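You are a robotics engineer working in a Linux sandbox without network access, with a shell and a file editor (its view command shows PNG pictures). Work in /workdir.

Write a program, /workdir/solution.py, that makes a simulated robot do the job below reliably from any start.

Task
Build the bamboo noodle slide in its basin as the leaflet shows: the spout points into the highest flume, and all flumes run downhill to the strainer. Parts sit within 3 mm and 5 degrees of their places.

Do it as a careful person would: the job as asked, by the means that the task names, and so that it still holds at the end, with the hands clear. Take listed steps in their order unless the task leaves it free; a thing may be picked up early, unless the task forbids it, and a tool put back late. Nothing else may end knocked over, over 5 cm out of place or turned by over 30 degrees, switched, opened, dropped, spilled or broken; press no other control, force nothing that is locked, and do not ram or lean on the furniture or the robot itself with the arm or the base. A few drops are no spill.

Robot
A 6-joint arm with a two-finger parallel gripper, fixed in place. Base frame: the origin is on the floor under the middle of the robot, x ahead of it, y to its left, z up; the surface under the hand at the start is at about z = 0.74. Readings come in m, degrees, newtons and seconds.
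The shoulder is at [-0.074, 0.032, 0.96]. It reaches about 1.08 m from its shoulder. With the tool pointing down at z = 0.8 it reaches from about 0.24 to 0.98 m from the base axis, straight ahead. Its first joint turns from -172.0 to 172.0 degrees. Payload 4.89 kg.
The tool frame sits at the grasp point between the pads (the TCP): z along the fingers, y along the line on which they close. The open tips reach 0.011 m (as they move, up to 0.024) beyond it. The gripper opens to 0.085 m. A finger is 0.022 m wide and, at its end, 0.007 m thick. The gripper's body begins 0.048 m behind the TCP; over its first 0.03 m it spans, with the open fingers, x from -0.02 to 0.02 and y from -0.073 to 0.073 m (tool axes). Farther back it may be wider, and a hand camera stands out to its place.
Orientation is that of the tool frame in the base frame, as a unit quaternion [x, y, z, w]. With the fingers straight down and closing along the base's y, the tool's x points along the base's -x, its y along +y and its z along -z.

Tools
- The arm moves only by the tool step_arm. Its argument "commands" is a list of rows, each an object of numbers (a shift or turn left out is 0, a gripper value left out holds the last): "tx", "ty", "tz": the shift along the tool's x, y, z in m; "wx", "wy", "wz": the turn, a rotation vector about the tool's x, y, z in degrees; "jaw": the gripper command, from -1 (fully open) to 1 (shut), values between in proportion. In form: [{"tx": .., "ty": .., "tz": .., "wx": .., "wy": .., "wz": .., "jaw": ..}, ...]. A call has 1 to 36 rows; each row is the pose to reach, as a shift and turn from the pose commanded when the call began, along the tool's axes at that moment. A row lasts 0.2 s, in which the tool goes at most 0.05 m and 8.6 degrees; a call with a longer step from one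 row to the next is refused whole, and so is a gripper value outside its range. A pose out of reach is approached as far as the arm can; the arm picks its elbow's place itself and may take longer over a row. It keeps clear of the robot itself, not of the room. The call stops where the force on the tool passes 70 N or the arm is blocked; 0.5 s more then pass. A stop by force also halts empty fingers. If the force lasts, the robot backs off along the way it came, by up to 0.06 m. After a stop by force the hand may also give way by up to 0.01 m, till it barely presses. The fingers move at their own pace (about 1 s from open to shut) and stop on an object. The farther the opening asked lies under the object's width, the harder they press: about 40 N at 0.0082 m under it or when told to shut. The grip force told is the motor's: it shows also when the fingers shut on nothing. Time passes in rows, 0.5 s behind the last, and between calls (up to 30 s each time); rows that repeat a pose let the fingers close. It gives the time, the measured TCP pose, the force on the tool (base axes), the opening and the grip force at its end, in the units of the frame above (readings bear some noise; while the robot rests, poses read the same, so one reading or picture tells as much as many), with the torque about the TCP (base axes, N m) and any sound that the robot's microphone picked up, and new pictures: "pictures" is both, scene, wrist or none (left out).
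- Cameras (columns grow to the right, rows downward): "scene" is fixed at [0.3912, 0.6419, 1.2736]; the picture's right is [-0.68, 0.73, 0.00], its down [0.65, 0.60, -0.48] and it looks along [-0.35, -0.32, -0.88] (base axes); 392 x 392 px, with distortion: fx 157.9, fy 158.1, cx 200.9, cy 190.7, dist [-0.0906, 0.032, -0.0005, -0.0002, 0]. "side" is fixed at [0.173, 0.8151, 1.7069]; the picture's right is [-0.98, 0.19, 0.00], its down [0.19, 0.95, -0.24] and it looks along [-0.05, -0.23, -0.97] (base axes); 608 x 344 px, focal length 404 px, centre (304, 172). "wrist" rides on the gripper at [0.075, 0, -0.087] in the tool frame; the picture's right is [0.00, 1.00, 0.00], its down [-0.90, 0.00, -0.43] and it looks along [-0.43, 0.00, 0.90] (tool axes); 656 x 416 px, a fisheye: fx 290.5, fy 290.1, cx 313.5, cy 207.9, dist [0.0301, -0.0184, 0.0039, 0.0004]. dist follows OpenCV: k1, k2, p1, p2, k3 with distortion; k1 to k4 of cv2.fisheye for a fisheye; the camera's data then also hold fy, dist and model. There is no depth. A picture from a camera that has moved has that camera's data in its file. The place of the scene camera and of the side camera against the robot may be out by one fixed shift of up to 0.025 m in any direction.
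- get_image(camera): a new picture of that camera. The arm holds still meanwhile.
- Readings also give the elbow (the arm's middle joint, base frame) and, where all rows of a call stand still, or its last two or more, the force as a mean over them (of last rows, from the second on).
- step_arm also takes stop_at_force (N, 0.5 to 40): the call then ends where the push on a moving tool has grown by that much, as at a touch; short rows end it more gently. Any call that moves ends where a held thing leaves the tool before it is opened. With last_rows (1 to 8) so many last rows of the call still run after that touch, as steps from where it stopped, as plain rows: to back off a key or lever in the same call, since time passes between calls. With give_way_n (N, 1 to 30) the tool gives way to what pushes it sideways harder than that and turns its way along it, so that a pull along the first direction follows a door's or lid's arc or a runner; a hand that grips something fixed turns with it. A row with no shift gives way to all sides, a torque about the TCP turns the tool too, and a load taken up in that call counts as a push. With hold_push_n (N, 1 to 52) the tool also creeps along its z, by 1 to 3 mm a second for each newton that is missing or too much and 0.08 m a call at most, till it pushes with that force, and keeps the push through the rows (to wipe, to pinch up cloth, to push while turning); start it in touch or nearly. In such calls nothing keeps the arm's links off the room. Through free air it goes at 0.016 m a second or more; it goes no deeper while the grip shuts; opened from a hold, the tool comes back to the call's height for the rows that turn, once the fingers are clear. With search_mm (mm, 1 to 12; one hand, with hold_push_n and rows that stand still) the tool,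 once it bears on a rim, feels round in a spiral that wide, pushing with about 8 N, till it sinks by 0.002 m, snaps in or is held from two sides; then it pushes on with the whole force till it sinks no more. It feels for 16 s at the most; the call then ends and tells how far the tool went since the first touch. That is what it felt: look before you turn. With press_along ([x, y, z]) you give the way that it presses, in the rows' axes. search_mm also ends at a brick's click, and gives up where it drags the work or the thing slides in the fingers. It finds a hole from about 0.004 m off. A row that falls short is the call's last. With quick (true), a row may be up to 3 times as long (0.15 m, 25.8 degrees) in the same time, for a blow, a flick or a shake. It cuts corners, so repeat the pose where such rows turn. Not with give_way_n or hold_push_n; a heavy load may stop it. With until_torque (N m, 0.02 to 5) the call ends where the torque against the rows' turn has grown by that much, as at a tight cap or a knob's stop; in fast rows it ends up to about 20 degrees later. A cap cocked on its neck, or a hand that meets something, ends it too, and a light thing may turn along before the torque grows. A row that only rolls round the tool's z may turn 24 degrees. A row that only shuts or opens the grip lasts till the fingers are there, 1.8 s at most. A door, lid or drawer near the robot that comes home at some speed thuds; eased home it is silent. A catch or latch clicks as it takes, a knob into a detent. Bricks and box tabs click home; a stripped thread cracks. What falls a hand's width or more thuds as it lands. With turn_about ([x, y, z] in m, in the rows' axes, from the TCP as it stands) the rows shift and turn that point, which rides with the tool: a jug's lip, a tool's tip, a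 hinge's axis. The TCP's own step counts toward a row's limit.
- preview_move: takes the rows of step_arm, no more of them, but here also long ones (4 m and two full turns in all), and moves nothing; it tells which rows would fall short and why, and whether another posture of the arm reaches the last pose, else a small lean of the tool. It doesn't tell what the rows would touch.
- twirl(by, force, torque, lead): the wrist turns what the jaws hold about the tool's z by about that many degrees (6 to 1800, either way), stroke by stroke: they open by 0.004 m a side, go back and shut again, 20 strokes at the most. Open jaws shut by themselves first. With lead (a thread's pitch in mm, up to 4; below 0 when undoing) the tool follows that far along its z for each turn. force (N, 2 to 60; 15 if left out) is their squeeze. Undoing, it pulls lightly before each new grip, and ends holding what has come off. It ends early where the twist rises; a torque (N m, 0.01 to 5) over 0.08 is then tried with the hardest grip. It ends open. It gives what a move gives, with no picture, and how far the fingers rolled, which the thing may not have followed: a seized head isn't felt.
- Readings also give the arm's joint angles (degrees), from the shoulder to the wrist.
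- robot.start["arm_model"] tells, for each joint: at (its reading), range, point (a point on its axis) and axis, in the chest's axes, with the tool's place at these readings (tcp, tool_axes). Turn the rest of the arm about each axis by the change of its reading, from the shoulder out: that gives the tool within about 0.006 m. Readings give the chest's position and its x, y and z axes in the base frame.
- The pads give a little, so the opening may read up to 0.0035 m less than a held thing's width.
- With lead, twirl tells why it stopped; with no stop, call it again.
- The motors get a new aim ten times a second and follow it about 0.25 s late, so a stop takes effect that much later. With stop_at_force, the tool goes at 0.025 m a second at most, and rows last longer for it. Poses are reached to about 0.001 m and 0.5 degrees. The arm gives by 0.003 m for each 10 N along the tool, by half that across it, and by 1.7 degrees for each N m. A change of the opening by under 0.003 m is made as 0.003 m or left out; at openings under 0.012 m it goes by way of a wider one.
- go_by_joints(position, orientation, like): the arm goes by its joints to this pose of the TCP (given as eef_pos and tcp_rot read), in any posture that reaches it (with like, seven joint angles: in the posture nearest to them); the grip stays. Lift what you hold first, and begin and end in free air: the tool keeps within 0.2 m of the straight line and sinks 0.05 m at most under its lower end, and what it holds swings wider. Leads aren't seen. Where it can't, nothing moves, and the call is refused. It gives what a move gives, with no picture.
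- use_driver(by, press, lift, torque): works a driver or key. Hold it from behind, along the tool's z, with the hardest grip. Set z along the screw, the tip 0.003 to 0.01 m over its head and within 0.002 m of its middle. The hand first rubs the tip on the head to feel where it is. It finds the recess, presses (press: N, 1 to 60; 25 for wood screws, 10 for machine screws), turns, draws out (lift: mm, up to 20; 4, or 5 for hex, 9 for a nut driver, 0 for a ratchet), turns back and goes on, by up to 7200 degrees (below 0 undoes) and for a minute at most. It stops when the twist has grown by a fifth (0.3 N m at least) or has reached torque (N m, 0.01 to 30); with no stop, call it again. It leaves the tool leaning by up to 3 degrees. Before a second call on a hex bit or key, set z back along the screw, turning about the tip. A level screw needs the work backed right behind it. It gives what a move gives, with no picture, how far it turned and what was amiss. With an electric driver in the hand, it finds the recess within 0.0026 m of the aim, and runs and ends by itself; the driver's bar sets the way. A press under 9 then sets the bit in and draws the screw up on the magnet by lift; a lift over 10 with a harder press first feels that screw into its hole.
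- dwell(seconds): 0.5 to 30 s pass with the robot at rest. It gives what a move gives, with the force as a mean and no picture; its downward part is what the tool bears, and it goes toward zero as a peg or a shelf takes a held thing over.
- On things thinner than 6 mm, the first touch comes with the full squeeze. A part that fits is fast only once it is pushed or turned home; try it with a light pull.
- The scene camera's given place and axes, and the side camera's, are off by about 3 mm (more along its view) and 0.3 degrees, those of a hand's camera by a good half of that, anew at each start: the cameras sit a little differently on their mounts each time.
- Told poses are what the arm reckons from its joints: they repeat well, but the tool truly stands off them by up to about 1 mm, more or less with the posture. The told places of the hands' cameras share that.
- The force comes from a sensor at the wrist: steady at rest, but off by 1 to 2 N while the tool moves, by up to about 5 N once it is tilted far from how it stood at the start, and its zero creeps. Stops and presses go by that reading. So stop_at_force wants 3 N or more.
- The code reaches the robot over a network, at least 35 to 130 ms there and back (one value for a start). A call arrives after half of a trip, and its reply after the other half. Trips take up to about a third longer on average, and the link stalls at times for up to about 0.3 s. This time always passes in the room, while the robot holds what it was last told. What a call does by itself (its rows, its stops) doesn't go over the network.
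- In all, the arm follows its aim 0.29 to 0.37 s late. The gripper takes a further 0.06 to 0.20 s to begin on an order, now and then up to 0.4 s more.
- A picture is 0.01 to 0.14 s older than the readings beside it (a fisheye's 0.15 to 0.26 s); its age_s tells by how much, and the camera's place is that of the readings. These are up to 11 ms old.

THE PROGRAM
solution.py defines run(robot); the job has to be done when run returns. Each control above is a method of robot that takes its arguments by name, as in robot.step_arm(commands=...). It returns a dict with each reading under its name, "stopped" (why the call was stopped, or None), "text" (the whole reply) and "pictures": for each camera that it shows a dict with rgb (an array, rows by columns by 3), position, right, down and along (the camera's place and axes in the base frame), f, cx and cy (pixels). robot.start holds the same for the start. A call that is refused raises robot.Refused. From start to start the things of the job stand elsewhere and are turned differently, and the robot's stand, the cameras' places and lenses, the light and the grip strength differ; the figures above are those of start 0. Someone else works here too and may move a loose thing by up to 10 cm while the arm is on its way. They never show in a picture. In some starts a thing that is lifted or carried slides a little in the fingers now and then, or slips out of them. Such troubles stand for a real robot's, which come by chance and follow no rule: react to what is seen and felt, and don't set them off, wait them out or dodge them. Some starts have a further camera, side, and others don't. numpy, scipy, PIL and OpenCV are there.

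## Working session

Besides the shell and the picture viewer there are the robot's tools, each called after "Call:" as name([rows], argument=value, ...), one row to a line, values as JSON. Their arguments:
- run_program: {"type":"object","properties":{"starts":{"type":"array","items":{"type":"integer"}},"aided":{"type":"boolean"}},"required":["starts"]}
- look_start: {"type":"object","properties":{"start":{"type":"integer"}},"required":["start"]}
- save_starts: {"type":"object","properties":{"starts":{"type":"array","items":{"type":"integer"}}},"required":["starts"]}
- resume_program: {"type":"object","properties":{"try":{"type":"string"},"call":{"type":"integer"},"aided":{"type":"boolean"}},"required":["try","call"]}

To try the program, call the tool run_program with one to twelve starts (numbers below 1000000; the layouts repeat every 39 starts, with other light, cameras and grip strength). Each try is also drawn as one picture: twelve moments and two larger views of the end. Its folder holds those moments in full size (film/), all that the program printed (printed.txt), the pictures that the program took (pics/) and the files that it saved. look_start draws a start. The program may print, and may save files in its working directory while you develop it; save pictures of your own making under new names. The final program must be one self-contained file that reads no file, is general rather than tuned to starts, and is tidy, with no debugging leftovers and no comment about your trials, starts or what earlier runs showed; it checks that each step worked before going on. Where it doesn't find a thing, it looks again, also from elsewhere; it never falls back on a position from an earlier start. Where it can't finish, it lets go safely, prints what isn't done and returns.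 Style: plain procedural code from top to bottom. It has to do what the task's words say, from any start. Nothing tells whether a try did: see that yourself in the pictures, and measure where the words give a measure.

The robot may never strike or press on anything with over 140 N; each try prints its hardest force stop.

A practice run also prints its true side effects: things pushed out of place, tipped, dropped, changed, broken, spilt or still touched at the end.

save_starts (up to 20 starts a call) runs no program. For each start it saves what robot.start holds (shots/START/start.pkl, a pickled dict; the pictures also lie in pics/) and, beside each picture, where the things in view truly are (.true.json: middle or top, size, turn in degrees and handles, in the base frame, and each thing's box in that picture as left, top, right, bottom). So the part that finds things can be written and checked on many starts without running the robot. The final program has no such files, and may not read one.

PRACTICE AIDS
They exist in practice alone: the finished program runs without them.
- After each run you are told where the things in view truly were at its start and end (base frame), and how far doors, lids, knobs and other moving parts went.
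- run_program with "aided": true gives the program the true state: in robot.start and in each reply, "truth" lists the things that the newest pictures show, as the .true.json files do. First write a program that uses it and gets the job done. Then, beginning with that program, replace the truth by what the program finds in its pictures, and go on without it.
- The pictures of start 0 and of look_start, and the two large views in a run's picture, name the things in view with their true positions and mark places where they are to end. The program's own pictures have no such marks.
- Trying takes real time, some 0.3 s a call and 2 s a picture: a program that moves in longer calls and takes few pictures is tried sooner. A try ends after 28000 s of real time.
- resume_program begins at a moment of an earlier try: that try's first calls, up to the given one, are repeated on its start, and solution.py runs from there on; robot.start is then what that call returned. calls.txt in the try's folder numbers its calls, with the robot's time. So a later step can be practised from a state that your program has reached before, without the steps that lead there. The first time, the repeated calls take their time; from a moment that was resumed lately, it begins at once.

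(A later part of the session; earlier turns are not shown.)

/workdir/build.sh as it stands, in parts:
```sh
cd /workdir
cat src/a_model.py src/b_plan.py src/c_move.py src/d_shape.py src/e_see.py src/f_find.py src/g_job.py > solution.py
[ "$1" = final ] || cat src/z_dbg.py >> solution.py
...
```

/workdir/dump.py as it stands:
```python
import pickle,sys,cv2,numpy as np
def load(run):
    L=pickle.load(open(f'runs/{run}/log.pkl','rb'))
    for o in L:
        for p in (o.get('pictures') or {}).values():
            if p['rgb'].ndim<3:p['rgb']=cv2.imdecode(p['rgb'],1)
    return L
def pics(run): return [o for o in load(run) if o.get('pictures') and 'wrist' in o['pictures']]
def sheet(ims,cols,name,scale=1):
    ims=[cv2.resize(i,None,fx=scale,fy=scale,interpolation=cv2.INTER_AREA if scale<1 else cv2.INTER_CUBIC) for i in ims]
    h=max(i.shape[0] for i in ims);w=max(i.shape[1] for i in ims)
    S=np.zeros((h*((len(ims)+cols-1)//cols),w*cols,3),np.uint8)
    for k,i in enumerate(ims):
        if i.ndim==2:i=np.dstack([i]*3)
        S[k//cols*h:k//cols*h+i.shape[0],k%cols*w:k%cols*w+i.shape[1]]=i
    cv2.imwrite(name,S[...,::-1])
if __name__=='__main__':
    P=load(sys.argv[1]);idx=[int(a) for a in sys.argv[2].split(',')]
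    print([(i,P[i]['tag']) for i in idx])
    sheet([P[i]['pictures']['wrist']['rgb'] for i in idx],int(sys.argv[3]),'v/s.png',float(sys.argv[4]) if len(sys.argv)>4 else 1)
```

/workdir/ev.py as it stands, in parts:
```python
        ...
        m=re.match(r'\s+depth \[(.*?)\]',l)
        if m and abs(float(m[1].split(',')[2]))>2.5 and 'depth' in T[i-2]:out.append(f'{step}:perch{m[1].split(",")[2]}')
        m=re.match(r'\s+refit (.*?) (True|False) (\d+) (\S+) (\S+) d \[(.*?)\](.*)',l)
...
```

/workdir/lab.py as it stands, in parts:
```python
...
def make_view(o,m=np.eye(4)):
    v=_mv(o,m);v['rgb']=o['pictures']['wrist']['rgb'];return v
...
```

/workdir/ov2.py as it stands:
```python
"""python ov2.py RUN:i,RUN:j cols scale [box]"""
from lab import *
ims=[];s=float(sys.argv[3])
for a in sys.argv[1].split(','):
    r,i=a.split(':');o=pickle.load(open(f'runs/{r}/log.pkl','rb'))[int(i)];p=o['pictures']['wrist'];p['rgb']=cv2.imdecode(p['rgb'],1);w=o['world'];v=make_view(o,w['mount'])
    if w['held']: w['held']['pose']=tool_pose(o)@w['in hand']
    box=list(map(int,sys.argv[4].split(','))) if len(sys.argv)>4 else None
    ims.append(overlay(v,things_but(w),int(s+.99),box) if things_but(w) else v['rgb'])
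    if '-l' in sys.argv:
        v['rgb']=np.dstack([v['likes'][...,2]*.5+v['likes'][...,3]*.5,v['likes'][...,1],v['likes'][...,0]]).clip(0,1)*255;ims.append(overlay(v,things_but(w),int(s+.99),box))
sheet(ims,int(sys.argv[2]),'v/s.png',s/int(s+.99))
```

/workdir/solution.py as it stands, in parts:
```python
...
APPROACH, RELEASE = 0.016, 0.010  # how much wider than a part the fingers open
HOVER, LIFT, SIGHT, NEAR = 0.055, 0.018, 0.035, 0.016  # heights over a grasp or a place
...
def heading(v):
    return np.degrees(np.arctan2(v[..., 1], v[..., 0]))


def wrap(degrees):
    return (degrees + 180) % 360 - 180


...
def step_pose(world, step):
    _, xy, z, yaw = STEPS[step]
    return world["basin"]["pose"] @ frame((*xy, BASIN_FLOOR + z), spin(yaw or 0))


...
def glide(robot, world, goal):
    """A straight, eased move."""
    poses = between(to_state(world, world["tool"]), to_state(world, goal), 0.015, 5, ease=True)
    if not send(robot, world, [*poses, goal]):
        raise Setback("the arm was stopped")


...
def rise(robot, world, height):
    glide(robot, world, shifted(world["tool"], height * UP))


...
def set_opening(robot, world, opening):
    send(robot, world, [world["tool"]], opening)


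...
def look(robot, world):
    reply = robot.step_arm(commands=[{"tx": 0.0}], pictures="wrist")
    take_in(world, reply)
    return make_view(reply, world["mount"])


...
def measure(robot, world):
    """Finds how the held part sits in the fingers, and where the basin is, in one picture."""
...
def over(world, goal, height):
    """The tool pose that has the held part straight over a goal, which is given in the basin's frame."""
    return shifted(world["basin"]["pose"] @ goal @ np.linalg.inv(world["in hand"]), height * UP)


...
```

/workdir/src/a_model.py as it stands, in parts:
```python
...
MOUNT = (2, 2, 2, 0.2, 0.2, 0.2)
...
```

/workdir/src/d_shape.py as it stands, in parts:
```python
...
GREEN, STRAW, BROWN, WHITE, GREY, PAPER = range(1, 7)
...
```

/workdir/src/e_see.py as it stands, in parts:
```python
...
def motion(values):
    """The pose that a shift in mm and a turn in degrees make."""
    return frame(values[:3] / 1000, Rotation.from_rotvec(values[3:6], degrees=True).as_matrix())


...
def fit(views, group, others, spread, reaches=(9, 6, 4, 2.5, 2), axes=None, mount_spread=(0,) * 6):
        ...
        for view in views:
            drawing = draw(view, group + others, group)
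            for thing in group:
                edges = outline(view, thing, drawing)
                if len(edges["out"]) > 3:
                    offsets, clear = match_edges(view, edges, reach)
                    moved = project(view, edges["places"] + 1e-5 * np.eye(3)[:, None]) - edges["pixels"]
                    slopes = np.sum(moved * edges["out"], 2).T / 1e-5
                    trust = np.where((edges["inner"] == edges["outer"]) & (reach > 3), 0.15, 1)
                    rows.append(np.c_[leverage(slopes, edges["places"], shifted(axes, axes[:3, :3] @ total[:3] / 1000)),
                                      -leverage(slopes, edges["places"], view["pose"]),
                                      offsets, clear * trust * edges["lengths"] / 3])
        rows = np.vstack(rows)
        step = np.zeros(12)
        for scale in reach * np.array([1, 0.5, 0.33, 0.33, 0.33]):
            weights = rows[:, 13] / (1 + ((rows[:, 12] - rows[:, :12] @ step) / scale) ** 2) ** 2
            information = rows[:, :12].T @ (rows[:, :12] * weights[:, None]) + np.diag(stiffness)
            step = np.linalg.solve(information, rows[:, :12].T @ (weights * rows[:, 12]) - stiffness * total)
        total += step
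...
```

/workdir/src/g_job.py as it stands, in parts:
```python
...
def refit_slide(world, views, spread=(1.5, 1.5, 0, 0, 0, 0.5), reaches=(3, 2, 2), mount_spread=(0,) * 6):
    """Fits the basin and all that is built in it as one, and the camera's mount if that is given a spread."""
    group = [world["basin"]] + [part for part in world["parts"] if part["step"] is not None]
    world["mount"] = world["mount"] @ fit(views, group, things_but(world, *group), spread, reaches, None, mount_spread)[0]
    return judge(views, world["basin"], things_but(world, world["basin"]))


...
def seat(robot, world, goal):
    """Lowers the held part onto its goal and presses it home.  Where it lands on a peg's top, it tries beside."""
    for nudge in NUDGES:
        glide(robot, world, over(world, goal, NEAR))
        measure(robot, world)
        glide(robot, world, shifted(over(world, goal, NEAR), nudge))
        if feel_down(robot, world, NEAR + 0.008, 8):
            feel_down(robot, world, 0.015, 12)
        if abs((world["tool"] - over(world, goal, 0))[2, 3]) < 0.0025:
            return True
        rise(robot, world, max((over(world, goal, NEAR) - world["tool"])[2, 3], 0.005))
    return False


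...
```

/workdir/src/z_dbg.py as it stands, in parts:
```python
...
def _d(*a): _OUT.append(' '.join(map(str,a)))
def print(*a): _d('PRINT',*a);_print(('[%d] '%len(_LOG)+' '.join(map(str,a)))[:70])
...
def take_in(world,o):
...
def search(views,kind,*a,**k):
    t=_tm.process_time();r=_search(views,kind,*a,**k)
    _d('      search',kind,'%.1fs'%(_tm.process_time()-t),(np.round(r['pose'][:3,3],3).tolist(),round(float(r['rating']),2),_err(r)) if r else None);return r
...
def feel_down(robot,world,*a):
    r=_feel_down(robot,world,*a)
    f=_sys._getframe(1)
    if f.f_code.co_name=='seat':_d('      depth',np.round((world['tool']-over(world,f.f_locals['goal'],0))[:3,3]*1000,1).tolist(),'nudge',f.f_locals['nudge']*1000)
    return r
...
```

View /workdir/v/s.png

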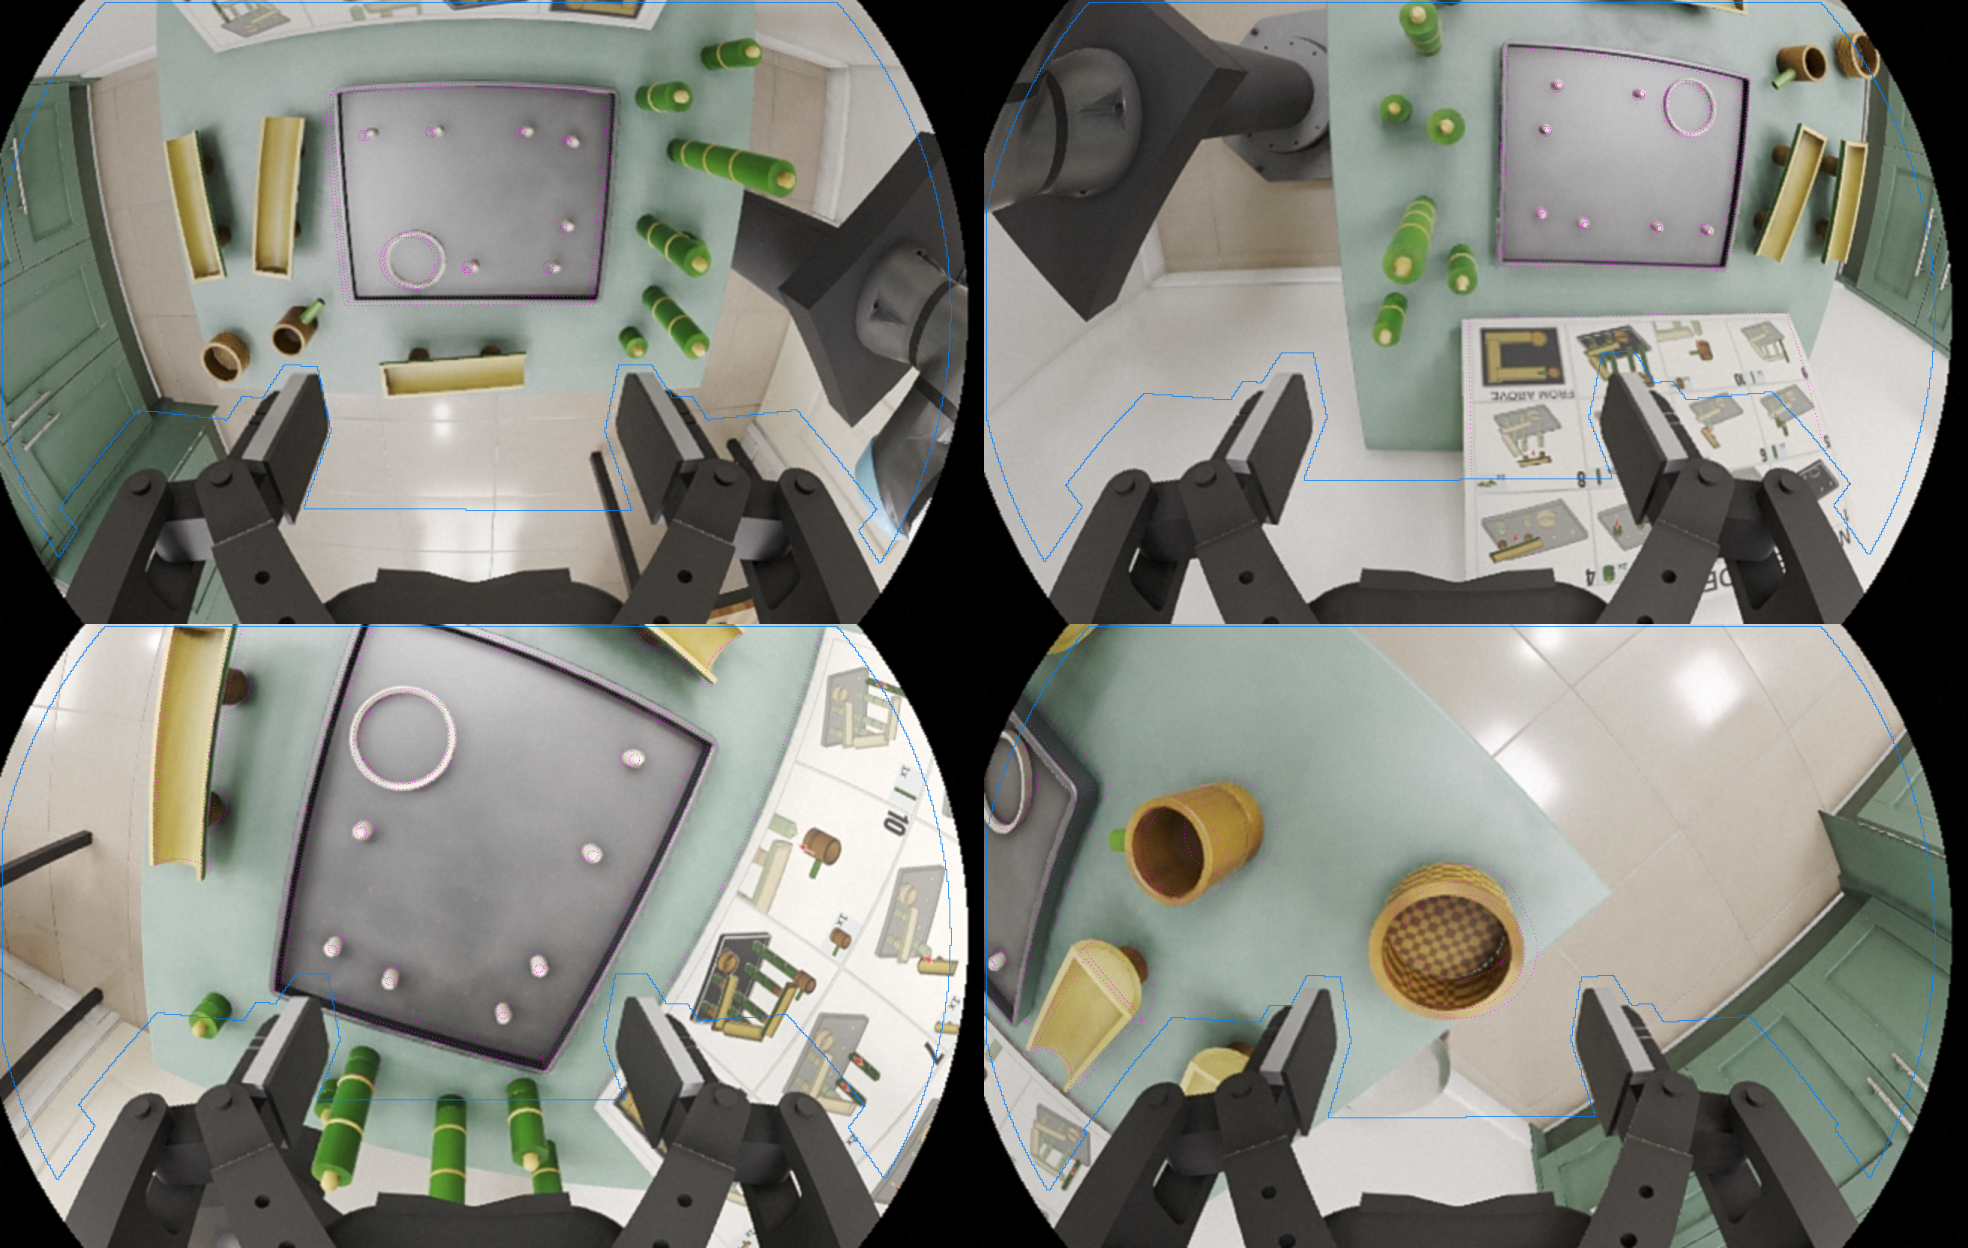

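```bash
cd /workdir; cat > t_cal.py <<'E'
"""calibration repeatability from logs"""
from lab import *
import glob,copy
rng=np.random.default_rng(0)
for d in sorted(glob.glob('runs/01[12]_*'),key=lambda d:(int(d.split('start')[1]),d))[int(sys.argv[1])::2]:
    L=pickle.load(open(d+'/log.pkl','rb'))
    first=[i for i,o in enumerate(L) if o['tag'].endswith('transfer')][0]
    P=[o for o in L[:first] if o.get('pictures') and 'world' in o]
    for o in P:
        p=o['pictures']['wrist'];p['rgb']=cv2.imdecode(p['rgb'],1)
    A=[o for o in P if 'locate_leaflet' in o['tag']][:2];B=[o for o in P if 'survey' in o['tag'] or 'calibrate' in o['tag']]
    VA=[make_view(o) for o in A];VB=[make_view(o) for o in B]
    r1=[];r2=[]
    for k in range(4):
        w=copy.deepcopy(A[0]['world']);w['mount']=np.eye(4)
        if k:w['basin']['pose']=w['basin']['pose']@motion(rng.normal(0,(2,2,0,0,0,.5)))
        for v in VA:v['pose']=v['told']
        refit_slide(w,VA,(8,8,0,0,0,3),(6,4,3,2),MOUNT)
        r1.append(np.r_[w['mount'][:3,3]*1000])
        w['parts']=B[-1]['world']['parts'];w['leaflet']=B[-1]['world']['leaflet']
        for v in VB:v['pose']=v['told']@w['mount']
        j=refit_slide(w,VB,(5,5,0,0,0,2),(5,3,2,2),MOUNT)
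        r2.append(np.r_[w['mount'][:3,3]*1000,Rotation.from_matrix(w['mount'][:3,:3]).as_rotvec(degrees=True)*10,j[2]*100])
    f=lambda a:' '.join('%.1f'%x for x in a)
    print(d[5:],'A',f(np.median(r1,0)),'+-%.1f'%np.ptp(r1,axis=0).max(),'| B',f(np.median(r2,0)),'+-%.1f'%np.ptp(r2,axis=0)[:3].max(),flush=True)
E
(python t_cal.py 0 > /tmp/a0 2>&1 & python t_cal.py 1 > /tmp/a1 2>&1; wait); cat /tmp/a0 /tmp/a1 | sort -t t -k3 -n
```

```text
011_start2 A -0.3 1.5 -0.8 +-6.3 | B -0.3 0.8 -0.3 -0.8 -0.2 0.6 78.3 +-1.4
012_start2 A -0.2 2.6 -6.2 +-1.0 | B -0.4 1.0 -0.5 -0.3 0.0 -0.0 78.8 +-3.3
011_start4 A -0.2 2.0 -7.6 +-0.3 | B -1.7 2.0 -5.5 -1.6 2.9 0.1 83.3 +-0.0
012_start4 A 0.2 2.5 -5.7 +-0.2 | B -2.0 2.0 -5.6 -1.5 3.4 0.0 83.2 +-0.0
011_start5 A 0.8 1.8 -0.1 +-1.6 | B 1.2 1.9 0.8 -0.9 1.4 -0.4 78.2 +-0.0
012_start5 A 1.6 2.0 -0.4 +-5.0 | B 1.2 1.9 0.7 -0.7 1.4 -0.7 77.1 +-1.9
011_start10 A 1.3 0.3 0.5 +-5.8 | B 1.6 -1.1 0.5 -2.6 2.1 1.1 81.4 +-0.0
012_start10 A 1.6 0.1 -0.3 +-4.2 | B 1.6 -1.0 0.7 -2.2 2.1 1.1 81.1 +-0.1
011_start15 A -0.1 0.8 -3.5 +-4.6 | B -0.2 -0.5 -1.5 -1.4 -0.3 1.0 82.0 +-0.0
012_start15 A -0.8 0.8 -0.8 +-0.1 | B -0.1 -0.4 -1.5 -1.3 -0.3 0.9 81.5 +-0.0
011_start20 A -1.3 1.4 -3.6 +-0.8 | B -1.2 0.1 -3.4 -1.7 -0.6 -2.2 80.7 +-0.0
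012_start20 A -1.2 1.5 -3.1 +-1.7 | B -1.0 0.0 -3.4 -1.7 -0.6 -2.5 80.0 +-0.0
011_start27 A -0.9 3.6 -8.0 +-6.0 | B -2.2 -0.2 -2.9 -1.6 1.8 0.7 71.7 +-4.7
012_start27 A -0.2 2.9 -5.6 +-1.2 | B -0.5 -0.7 -0.4 -2.7 -1.0 -0.1 77.2 +-2.3
011_start29 A -0.1 1.5 -3.2 +-2.0 | B 1.3 1.3 -2.4 1.1 -0.4 -1.8 83.6 +-0.0
012_start29 A 0.6 2.1 -6.9 +-3.9 | B 1.2 1.6 -2.7 1.3 -0.2 -1.3 80.5 +-6.4
012_start32 A 0.6 1.4 -2.0 +-0.3 | B 0.1 1.3 -0.6 -1.0 1.0 -0.3 80.3 +-0.0
012_start35 A 2.7 0.6 -1.6 +-0.0 | B 3.1 -0.4 -2.2 -0.8 1.5 -0.1 82.9 +-0.0
```

```bash
cd /workdir; python - <<'E'
import re
p='src/e_see.py';s=open(p).read()
s=s.replace('''                    trust = np.where((edges["inner"] == edges["outer"]) & (reach > 3), 0.15, 1)
''','''                    trust = np.where((edges["inner"] == edges["outer"]) & (reach > 3), 0.15, 1)
                    trust[edges["inner"] == GREY] = 0.01 if reach > 2 else 0.3  # the wall's edges lie close together
''')
open(p,'w').write(s)
E
(python t_cal.py 0 > /tmp/a0 2>&1 & python t_cal.py 1 > /tmp/a1 2>&1; wait); cat /tmp/a0 /tmp/a1 | sort -t t -k3 -n
```

```text
011_start2 A -0.2 1.0 0.2 +-0.0 | B -0.2 0.9 -0.1 -0.5 -0.4 0.7 79.1 +-0.0
012_start2 A -0.5 0.8 -0.1 +-0.0 | B -0.2 1.2 -0.2 -0.1 -0.4 0.3 79.7 +-0.0
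011_start4 A 0.1 2.2 -5.0 +-0.0 | B -1.6 1.9 -5.3 -1.7 2.7 0.0 83.9 +-0.0
012_start4 A 0.2 2.2 -5.0 +-0.0 | B -1.9 2.0 -5.5 -1.4 3.2 0.2 83.4 +-0.0
011_start5 A 1.1 1.5 0.7 +-0.0 | B 1.2 2.0 1.0 -0.5 1.6 -0.3 79.7 +-0.0
012_start5 A 1.2 1.6 0.9 +-0.0 | B 1.2 1.9 0.8 -0.4 1.4 -0.4 77.8 +-0.0
011_start10 A 1.9 -0.1 1.1 +-0.0 | B 1.7 -1.0 0.8 -2.3 1.9 1.1 81.6 +-0.0
012_start10 A 1.9 -0.1 1.2 +-0.0 | B 1.7 -1.0 0.9 -1.9 1.9 1.2 81.5 +-0.0
011_start15 A -0.2 0.2 -0.8 +-0.0 | B -0.2 -0.5 -1.4 -1.2 -0.4 1.3 82.3 +-0.0
012_start15 A -0.2 0.3 -0.3 +-0.0 | B -0.1 -0.4 -1.3 -1.3 -0.4 1.1 81.8 +-0.0
011_start20 A -1.3 1.2 -2.4 +-0.0 | B -1.1 0.0 -3.2 -1.6 -0.7 -2.1 81.4 +-0.0
012_start20 A -1.1 1.1 -2.2 +-0.0 | B -1.0 0.0 -3.2 -1.5 -0.7 -2.3 80.0 +-0.0
011_start27 A -0.8 0.7 0.3 +-0.0 | B -0.9 -0.8 -0.2 -2.8 -0.6 0.2 78.5 +-0.0
012_start27 A -0.6 0.6 0.4 +-0.1 | B -0.4 -0.5 -0.0 -2.3 -1.2 0.1 77.5 +-0.0
011_start29 A 0.2 0.7 -1.9 +-0.0 | B 1.3 1.2 -2.3 1.0 -0.4 -1.5 83.6 +-0.0
012_start29 A 0.4 0.7 -1.6 +-0.5 | B 1.3 1.6 -2.4 1.4 -0.4 -1.2 81.6 +-0.0
012_start32 A 0.4 1.1 -0.3 +-0.0 | B 0.1 1.3 -0.5 -0.9 0.9 -0.2 80.2 +-0.0
012_start35 A 2.6 0.3 -1.2 +-0.0 | B 3.1 -0.4 -2.0 -0.6 1.4 0.1 83.1 +-0.0
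```

```bash
cd /workdir; for s in 5 20; do echo == $s; awk '/^STEP 11/{f=1} f' runs/012_start$s/dbg.txt | grep -E "refit spout|STEP|depth|PRINT|set_opening|look<transfer|look<measure" | cut -c1-150 | head -34; done
```

```text
== 5
STEP 11 spout cup merit 16.7 lean 0 0
      refit spout cup True 6187 0.91 0.96 d [-0.2, 0.2, 0.0, -0.0, -0.0, -0.6] err [-0.7, -0.6, 0.0] -0.5 tilt 0/0.0
      refit spout cup True 12774 0.95 0.85 d [-0.0, 0.1, 0.0, 0.0, -0.0, 0.3] err [-0.8, -0.6, 0.0] -0.2 tilt 0/0.0
234 487.3 set_opening<take<transfer [-0.0028, 0.7561, 0.782] F [1.1, 0.0, 1.2] w 0.0391  
238 495.4 look<measure<carry [0.1258, 0.4793, 0.9921] F [0.8, 0.4, 0.5] w 0.0391  
      refit spout cup True 11225 0.97 0.89 d [0.4, 0.3, 0.6, 0.2, 0.2, 0.7] err [-0.6, -0.8, 0.8] 0.0 tilt 1/0.5
240 497.6 look<measure<seat [0.1269, 0.4771, 0.9739] F [0.5, 0.2, 0.1] w 0.0391  
      refit spout cup True 11287 0.97 0.91 d [0.2, -0.1, -0.3, -0.0, 0.0, 0.1] err [-1.0, -0.7, 0.3] 0.2 tilt 0/0.1
      depth [-0.3, 0.7, 0.1] nudge [0. 0. 0.]
      depth [-0.6, 0.6, -1.0] nudge [0. 0. 0.]
244 503.6 set_opening<let_go<transfer [0.1251, 0.4771, 0.9565] F [0.1, -0.2, 0.7] w 0.049  
246 506.1 look<transfer [0.1256, 0.4776, 1.012] F [0.6, 0.0, 0.3] w 0.049  
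      refit spout cup True 6201 0.95 0.96 d [0.1, 0.3, 0.4, -0.2, 0.3, 3.3] err [-0.8, -0.4, 0.4] 0.0 tilt 0/0.3
      refit spout cup True 13536 0.93 0.94 d [0.1, -0.0, 0.2, -0.5, 0.3, 2.9] err [-0.6, -0.4, 0.2] -0.5 tilt 0/0.5
== 20
STEP 11 spout cup merit 17.4 lean 0 0
      refit spout cup True 5855 0.94 0.95 d [0.0, -0.0, 0.0, 0.0, -0.0, 0.1] err [0.8, -0.0, 0.0] -0.0 tilt 0/0.0
      refit spout cup True 11771 0.96 0.87 d [-0.1, 0.0, 0.0, 0.0, 0.0, -0.1] err [0.9, -0.0, 0.0] -0.1 tilt 0/0.0
233 501.4 set_opening<take<transfer [0.0747, 0.7744, 0.7815] F [0.5, 0.2, 1.1] w 0.0392  
236 508.0 look<measure<carry [0.2923, 0.6988, 0.9922] F [0.1, 0.2, 0.5] w 0.0392  
      refit spout cup True 10847 0.97 0.75 d [0.9, 1.0, 2.0, -0.1, 0.7, 0.2] err [0.4, -0.5, 2.8] 0.2 tilt 0/0.8
238 511.0 look<measure<seat [0.2918, 0.6992, 0.9718] F [0.6, 0.6, 1.2] w 0.0392  
      refit spout cup True 10653 0.97 0.84 d [-0.5, -0.4, -1.3, 0.3, -0.6, -0.4] err [0.7, -0.1, 1.1] -0.2 tilt 1/0.7
      depth [-0.2, 0.6, 0.8] nudge [0. 0. 0.]
      depth [-0.1, 0.3, -0.1] nudge [0. 0. 0.]
242 517.3 set_opening<let_go<transfer [0.2918, 0.699, 0.9568] F [0.6, 0.8, 0.9] w 0.05  
244 519.9 look<transfer [0.2917, 0.6991, 1.0122] F [0.1, 0.6, 0.7] w 0.05  
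      refit spout cup True 5939 0.84 0.94 d [-0.1, 0.5, 0.3, 0.3, -0.1, 5.6] err [1.4, -0.0, 0.3] -0.3 tilt 0/0.3
PRINT Setback: the spout cup may not sit right.
      refit spout cup True 7569 0.97 0.92 d [0.0, -0.3, 0.7, 0.3, -0.2, -0.1] err [1.3, 0.1, 1.0] -0.5 tilt 0/0.6
STEP 11 spout cup merit 17.7 lean 1 0
      refit spout cup True 5816 0.86 0.96 d [0.1, -0.1, -0.4, -0.2, 0.3, 0.2] err [1.2, -0.0, 0.6] -0.4 tilt 0/0.4
      refit spout cup True 11545 0.95 0.89 d [-0.1, -0.0, -0.0, -0.4, 0.2, -0.3] err [1.2, 0.0, 0.6] -0.7 tilt 0/0.2
262 560.8 set_opening<take<transfer [0.2922, 0.6986, 0.9583] F [0.4, 0.4, 1.2] w 0.0392  
265 564.3 look<measure<carry [0.2925, 0.6987, 0.9923] F [0.0, 0.1, 1.2] w 0.0392  
      refit spout cup True 10610 0.97 0.87 d [0.4, 0.2, 0.4, 0.1, 0.1, 0.5] err [1.0, -0.4, 1.0] 0.4 tilt 0/0.3
267 566.8 look<measure<seat [0.2921, 0.6986, 0.9738] F [-0.1, 0.9, 1.2] w 0.0392  
      refit spout cup True 10498 0.97 0.85 d [-0.4, 0.4, -0.5, 0.1, -0.1, -0.3] err [0.8, -0.4, 1.1] -0.3 tilt 1/0.1
      depth [0.1, 1.0, 0.5] nudge [0. 0. 0.]
      depth [0.2, 1.1, -0.2] nudge [0. 0. 0.]
271 573.2 set_opening<let_go<transfer [0.2919, 0.6997, 0.9577] F [0.2, 0.4, 1.4] w 0.05  
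273 575.8 look<transfer [0.2917, 0.6998, 1.0127] F [0.2, -0.2, 0.5] w 0.05  
      refit spout cup True 5917 0.85 0.95 d [-0.3, 0.5, 0.8, 0.1, 0.0, 4.9] err [0.2, 0.2, 0.8] -0.0 tilt 0/0.2
PRINT Setback: the spout cup may not sit right.
      refit spout cup True 7481 0.96 0.90 d [-0.0, -0.3, 0.0, 0.4, -0.4, 0.2] err [0.2, 0.3, 0.9] 0.2 tilt 0/0.7
STEP 11 spout cup merit 13.4 lean 1 0
      refit spout cup True 5489 0.98 0.93 d [-0.0, 0.1, -1.0, -0.3, 0.2, -0.1] err [0.3, 0.4, -0.2] 0.1 tilt 0/0.3
      refit spout cup True 10710 0.99 0.89 d [0.1, 0.2, 0.1, -0.1, 0.0, -0.0] err [0.5, 0.3, -0.1] 0.1 tilt 0/0.2
290 612.8 set_opening<take<transfer [0.2924, 0.6985, 0.9577] F [0.8, 0.6, 1.6] w 0.0392  
```

```bash
cd /workdir; cat build.sh; sed -n '236,246p' runs/012_start20/calls.txt | cut -c1-160; grep -E "^2(38|39|40|41|42|43) " runs/012_start20/dbg.txt | cut -c1-200; python - <<'E'
import pickle
L=pickle.load(open('runs/012_start20/log.pkl','rb'))
for i in range(238,245):print(i,L[i]['ft_force'],L[i]['ft_torque'],L[i]['tcp_rot'],L[i]['grip_force'])
E
```

```text
cd /workdir
cat src/a_model.py src/b_plan.py src/c_move.py src/d_shape.py src/e_see.py src/f_find.py src/g_job.py > solution.py
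[ "$1" = final ] || cat src/z_dbg.py >> solution.py
python -c "import solution"
236 508.0 s step_arm
237 510.1 s step_arm
238 511.0 s step_arm
239 512.3 s step_arm
240 514.7 s step_arm
241 516.2 s step_arm
242 517.3 s step_arm
243 519.0 s step_arm
244 519.9 s step_arm
245 525.0 s step_arm
246 526.5 s step_arm
238 511.0 look<measure<seat [0.2918, 0.6992, 0.9718] F [0.6, 0.6, 1.2] w 0.0392  
239 512.3 glide<seat<transfer [0.2918, 0.6992, 0.9729] F [0.4, 0.1, 1.3] w 0.0392  
240 514.7 feel_down<seat<transfer [0.2917, 0.6993, 0.9575] F [0.5, 0.1, 1.3] w 0.0392 ['stopped in row 9: the force on the tool changed by as much as was aske'] stopped in row 9: the force on the tool
241 516.2 feel_down<seat<transfer [0.2918, 0.699, 0.9566] F [0.6, 0.7, 0.6] w 0.0385 ['stopped in row 5: the force on the tool changed by as much as was aske'] stopped in row 5: the force on the tool 
242 517.3 set_opening<let_go<transfer [0.2918, 0.699, 0.9568] F [0.6, 0.8, 0.9] w 0.05  
243 519.0 glide<rise<let_go [0.2917, 0.6991, 1.0123] F [0.0, 0.3, 1.0] w 0.05  
238 [0.6, 0.6, 1.2] [-0.08, 0.1, 0.0] [0.819, -0.574, 0.003, 0.004] 28.8
239 [0.4, 0.1, 1.3] [-0.01, 0.06, 0.0] [0.822, -0.57, -0.002, 0.005] 28.4
240 [0.5, 0.1, 1.3] [-0.03, 0.08, 0.01] [0.822, -0.57, -0.002, 0.003] 28.5
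241 [0.6, 0.7, 0.6] [-0.08, 0.09, 0.01] [0.822, -0.57, -0.001, 0.003] 27.2
242 [0.6, 0.8, 0.9] [-0.11, 0.09, 0.01] [0.822, -0.57, -0.001, 0.003] 0.1
243 [0.0, 0.3, 1.0] [-0.05, 0.01, 0.0] [0.822, -0.57, -0.001, 0.003] 0.0
244 [0.1, 0.6, 0.7] [-0.09, 0.02, 0.01] [0.822, -0.57, -0.001, 0.003] 0.1
```

```bash
cd /workdir; cat > mkres.py <<'E'
"""python mkres.py RUN IDX script.py : solution.py = sources + script (defines run(robot), has WORLD) + debug wrapper"""
import sys,pickle,base64,zlib
L=pickle.load(open(f'runs/{sys.argv[1]}/log.pkl','rb'));w=L[int(sys.argv[2])]['world']
s=''.join(open(f'src/{f}.py').read() for f in('a_model','b_plan','c_move','d_shape','e_see','f_find','g_job'))
s+='\nimport pickle,base64,zlib\nWORLD=pickle.loads(zlib.decompress(base64.b64decode(%r)))\n'%base64.b64encode(zlib.compress(pickle.dumps(w)))
s+=open(sys.argv[3]).read()+open('src/z_dbg.py').read()
open('solution.py','w').write(s)
E
cat > x1.py <<'E'
def run(robot):
    world=WORLD;take_in(world,robot.start);part=world['held']
    goal=np.linalg.inv(world['basin']['pose'])@step_pose(world,11)
    def rep(t):
        look(robot,world)
        c=[u for u in _TR[0] if u['kind']=='spout cup'][0]
        _d('##',t,'yaw',wrap(heading(c['pose'][:3,0])-heading(world['basin']['pose'][:3,0])).round(1),np.round(c['pose'][:3,3]*1000,1),c['tilt'],world['opening'])
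    measure(robot,world)
    glide(robot,world,over(world,goal,NEAR));rep('near')
    glide(robot,world,over(world,goal,.006));rep('6mm')
    glide(robot,world,over(world,goal,.002));rep('2mm')
    feel_down(robot,world,0.012,8);rep('8N')
    feel_down(robot,world,0.015,12);rep('12N')
    world['held']=None
    set_opening(robot,world,world['grip']+RELEASE);rep('open')
    rise(robot,world,HOVER);rep('up')
E
python mkres.py 012_start20 238 x1.py
```

```text
(no output)
```

Call:
resume_program(try="012_start20", call=238, aided=true)

```text
start 20: the program ran to its end; ended at 528 s after 15 calls; force stops 0; side effects: none; picture: runs/013_start20/film.png
truly, at the start (base frame, m): somen slide basin middle [0.23, 0.603, 0.75], turned -90.0 degrees; short bamboo post middle [0.403, 0.364, 0.759], turned -178.0 degrees; short bamboo post middle [0.044, 0.408, 0.759], turned 45.0 degrees; bamboo flume middle [0.048, 0.575, 0.765], turned -125.0 degrees; medium bamboo post middle [0.189, 0.41, 0.78], turned -179.0 degrees; medium bamboo post middle [0.055, 0.343, 0.78], turned -108.0 degrees; bamboo flume middle [0.265, 0.791, 0.765], turned -12.0 degrees; tall bamboo post middle [0.144, 0.409, 0.801], turned -105.0 degrees; tall bamboo post middle [0.297, 0.433, 0.801], turned -64.0 degrees; bamboo flume middle [0.167, 0.871, 0.765], turned -3.0 degrees; bamboo riser middle [0.276, 0.373, 0.829], turned -75.0 degrees; spout cup middle [0.065, 0.763, 0.763], turned -128.0 degrees; noodle strainer middle [0.042, 0.87, 0.757], turned 0.0 degrees; slide leaflet middle [0.469, 0.616, 0.873], turned -88.0 degrees
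truly, at the end (base frame, m): somen slide basin middle [0.23, 0.603, 0.75], turned -90.0 degrees; short bamboo post middle [0.162, 0.605, 0.767], turned -147.0 degrees; short bamboo post middle [0.162, 0.525, 0.767], turned 15.0 degrees; bamboo flume middle [0.243, 0.515, 0.843], turned 180.0 degrees; medium bamboo post middle [0.204, 0.516, 0.788], turned -164.0 degrees; medium bamboo post middle [0.284, 0.515, 0.788], turned -122.0 degrees; bamboo flume middle [0.162, 0.566, 0.801], turned 90.0 degrees; tall bamboo post middle [0.291, 0.637, 0.809], turned -105.0 degrees; tall bamboo post middle [0.292, 0.557, 0.809], turned -50.0 degrees; bamboo flume middle [0.292, 0.597, 0.885], turned -90.0 degrees; bamboo riser middle [0.292, 0.698, 0.837], turned -51.0 degrees; spout cup middle [0.293, 0.684, 0.939], turned -84.0 degrees; noodle strainer middle [0.167, 0.663, 0.765], turned -18.0 degrees; slide leaflet middle [0.469, 0.616, 0.873], turned -88.0 degrees
```

```bash
cd /workdir; grep -E "##|refit" runs/013_start20/dbg.txt | cut -c1-150; python ov2.py 013_start20:3,013_start20:7,013_start20:9,013_start20:11 4 2 200,150,430,400
```

```text
      refit spout cup True 10581 0.97 0.83 d [-0.2, -0.5, -1.6, 0.3, -0.6, -0.4] err [0.6, -0.3, 1.0] -0.2 tilt 1/0.6
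## near yaw 0.9 [291.7 697.5 931. ] 1 0.0392
## 6mm yaw -0.1 [291.  697.5 922. ] 0 0.0392
## 2mm yaw 0.9 [291.7 698.5 917. ] 0 0.0392
## 8N yaw 0.9 [291.7 698.5 916. ] 0 0.0392
## 12N yaw 5.9 [291.5 698.4 918. ] 0 0.0385
## open yaw 5.9 [291.5 698.4 916. ] 0 0.05
## up yaw 5.9 [291.5 698.4 916. ] 0 0.05
```

```bash
cd /workdir; python - <<'E'
import glob,re,numpy as np,collections
R=collections.defaultdict(list)
for f in glob.glob('runs/01[12]_*/dbg.txt'):
    T=open(f).read().split('\n');k=None
    for i,l in enumerate(T):
        if l.startswith('STEP'):k=' '.join(l.split()[2:4]).replace(' merit','')
        if 'depth' in l and 'depth' in T[i-2]:
            a,b=[eval(re.search(r'\[.*?\]',x)[0])[2] for x in (T[i-2],l)]
            R[k].append((a,b))
for k,v in R.items():
    v=np.array(v);ok=np.abs(v[:,1])<2.5
    print(k,len(v),'first',np.percentile(v[ok,0],[0,10,50,90,100]).round(1),'diff',np.percentile((v[:,0]-v[:,1])[ok],[0,50,90,100]).round(1),'big',v[(v[:,0]>2)&ok].tolist(),'bad',v[~ok,1].tolist()[:12])
E
```

```text
strainer 42 first [0.3 0.4 0.7 1.1 3.9] diff [0.  0.1 0.5 1.9] big [[3.9, 2.0]] bad [6.5, 7.6, 8.7, 3.8, 3.7, 9.9, 9.0, -2.7, 7.0, 10.1, 8.9, 10.6]
short post 30 first [ 0.2  0.4  0.7  1.4 10.8] diff [0.  0.  0.4 9.8] big [[10.8, 1.0]] bad [16.0]
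flume 32 first [0.  0.2 0.8 1.1 1.4] diff [-0.2  0.1  0.4  0.7] big [] bad [2.6]
medium post 22 first [-0.4 -0.1  0.4  0.7  0.8] diff [-0.1  0.   0.1  0.3] big [] bad []
tall post 25 first [-0.4 -0.1  0.2  0.7  0.8] diff [0.  0.  0.  0.1] big [] bad [13.9, 13.2, 13.4]
riser 10 first [-0.3  0.1  0.4  1.   1.1] diff [-0.1  0.   0.   0. ] big [] bad []
spout cup 12 first [-0.4 -0.1  0.6  0.8  0.9] diff [0.  0.2 0.9 1.1] big [] bad []
```

```bash
cd /workdir; python - <<'E'
p='src/g_job.py';s=open(p).read()
s=s.replace('''        if feel_down(robot, world, NEAR + 0.008, 8):
            feel_down(robot, world, 0.015, 12)
''','''        if feel_down(robot, world, NEAR + 0.008, 8) and (world["tool"] - over(world, goal, 0))[2, 3] > 0.0015:
            feel_down(robot, world, 0.015, 12)
''')
open(p,'w').write(s)
p='ev.py';s=open(p).read()
s=s.replace('''and 'depth' in T[i-2]:out''','''and 'depth' not in T[i+2]:out''')
open(p,'w').write(s)
E
sh build.sh
```

```text
(no output)
```

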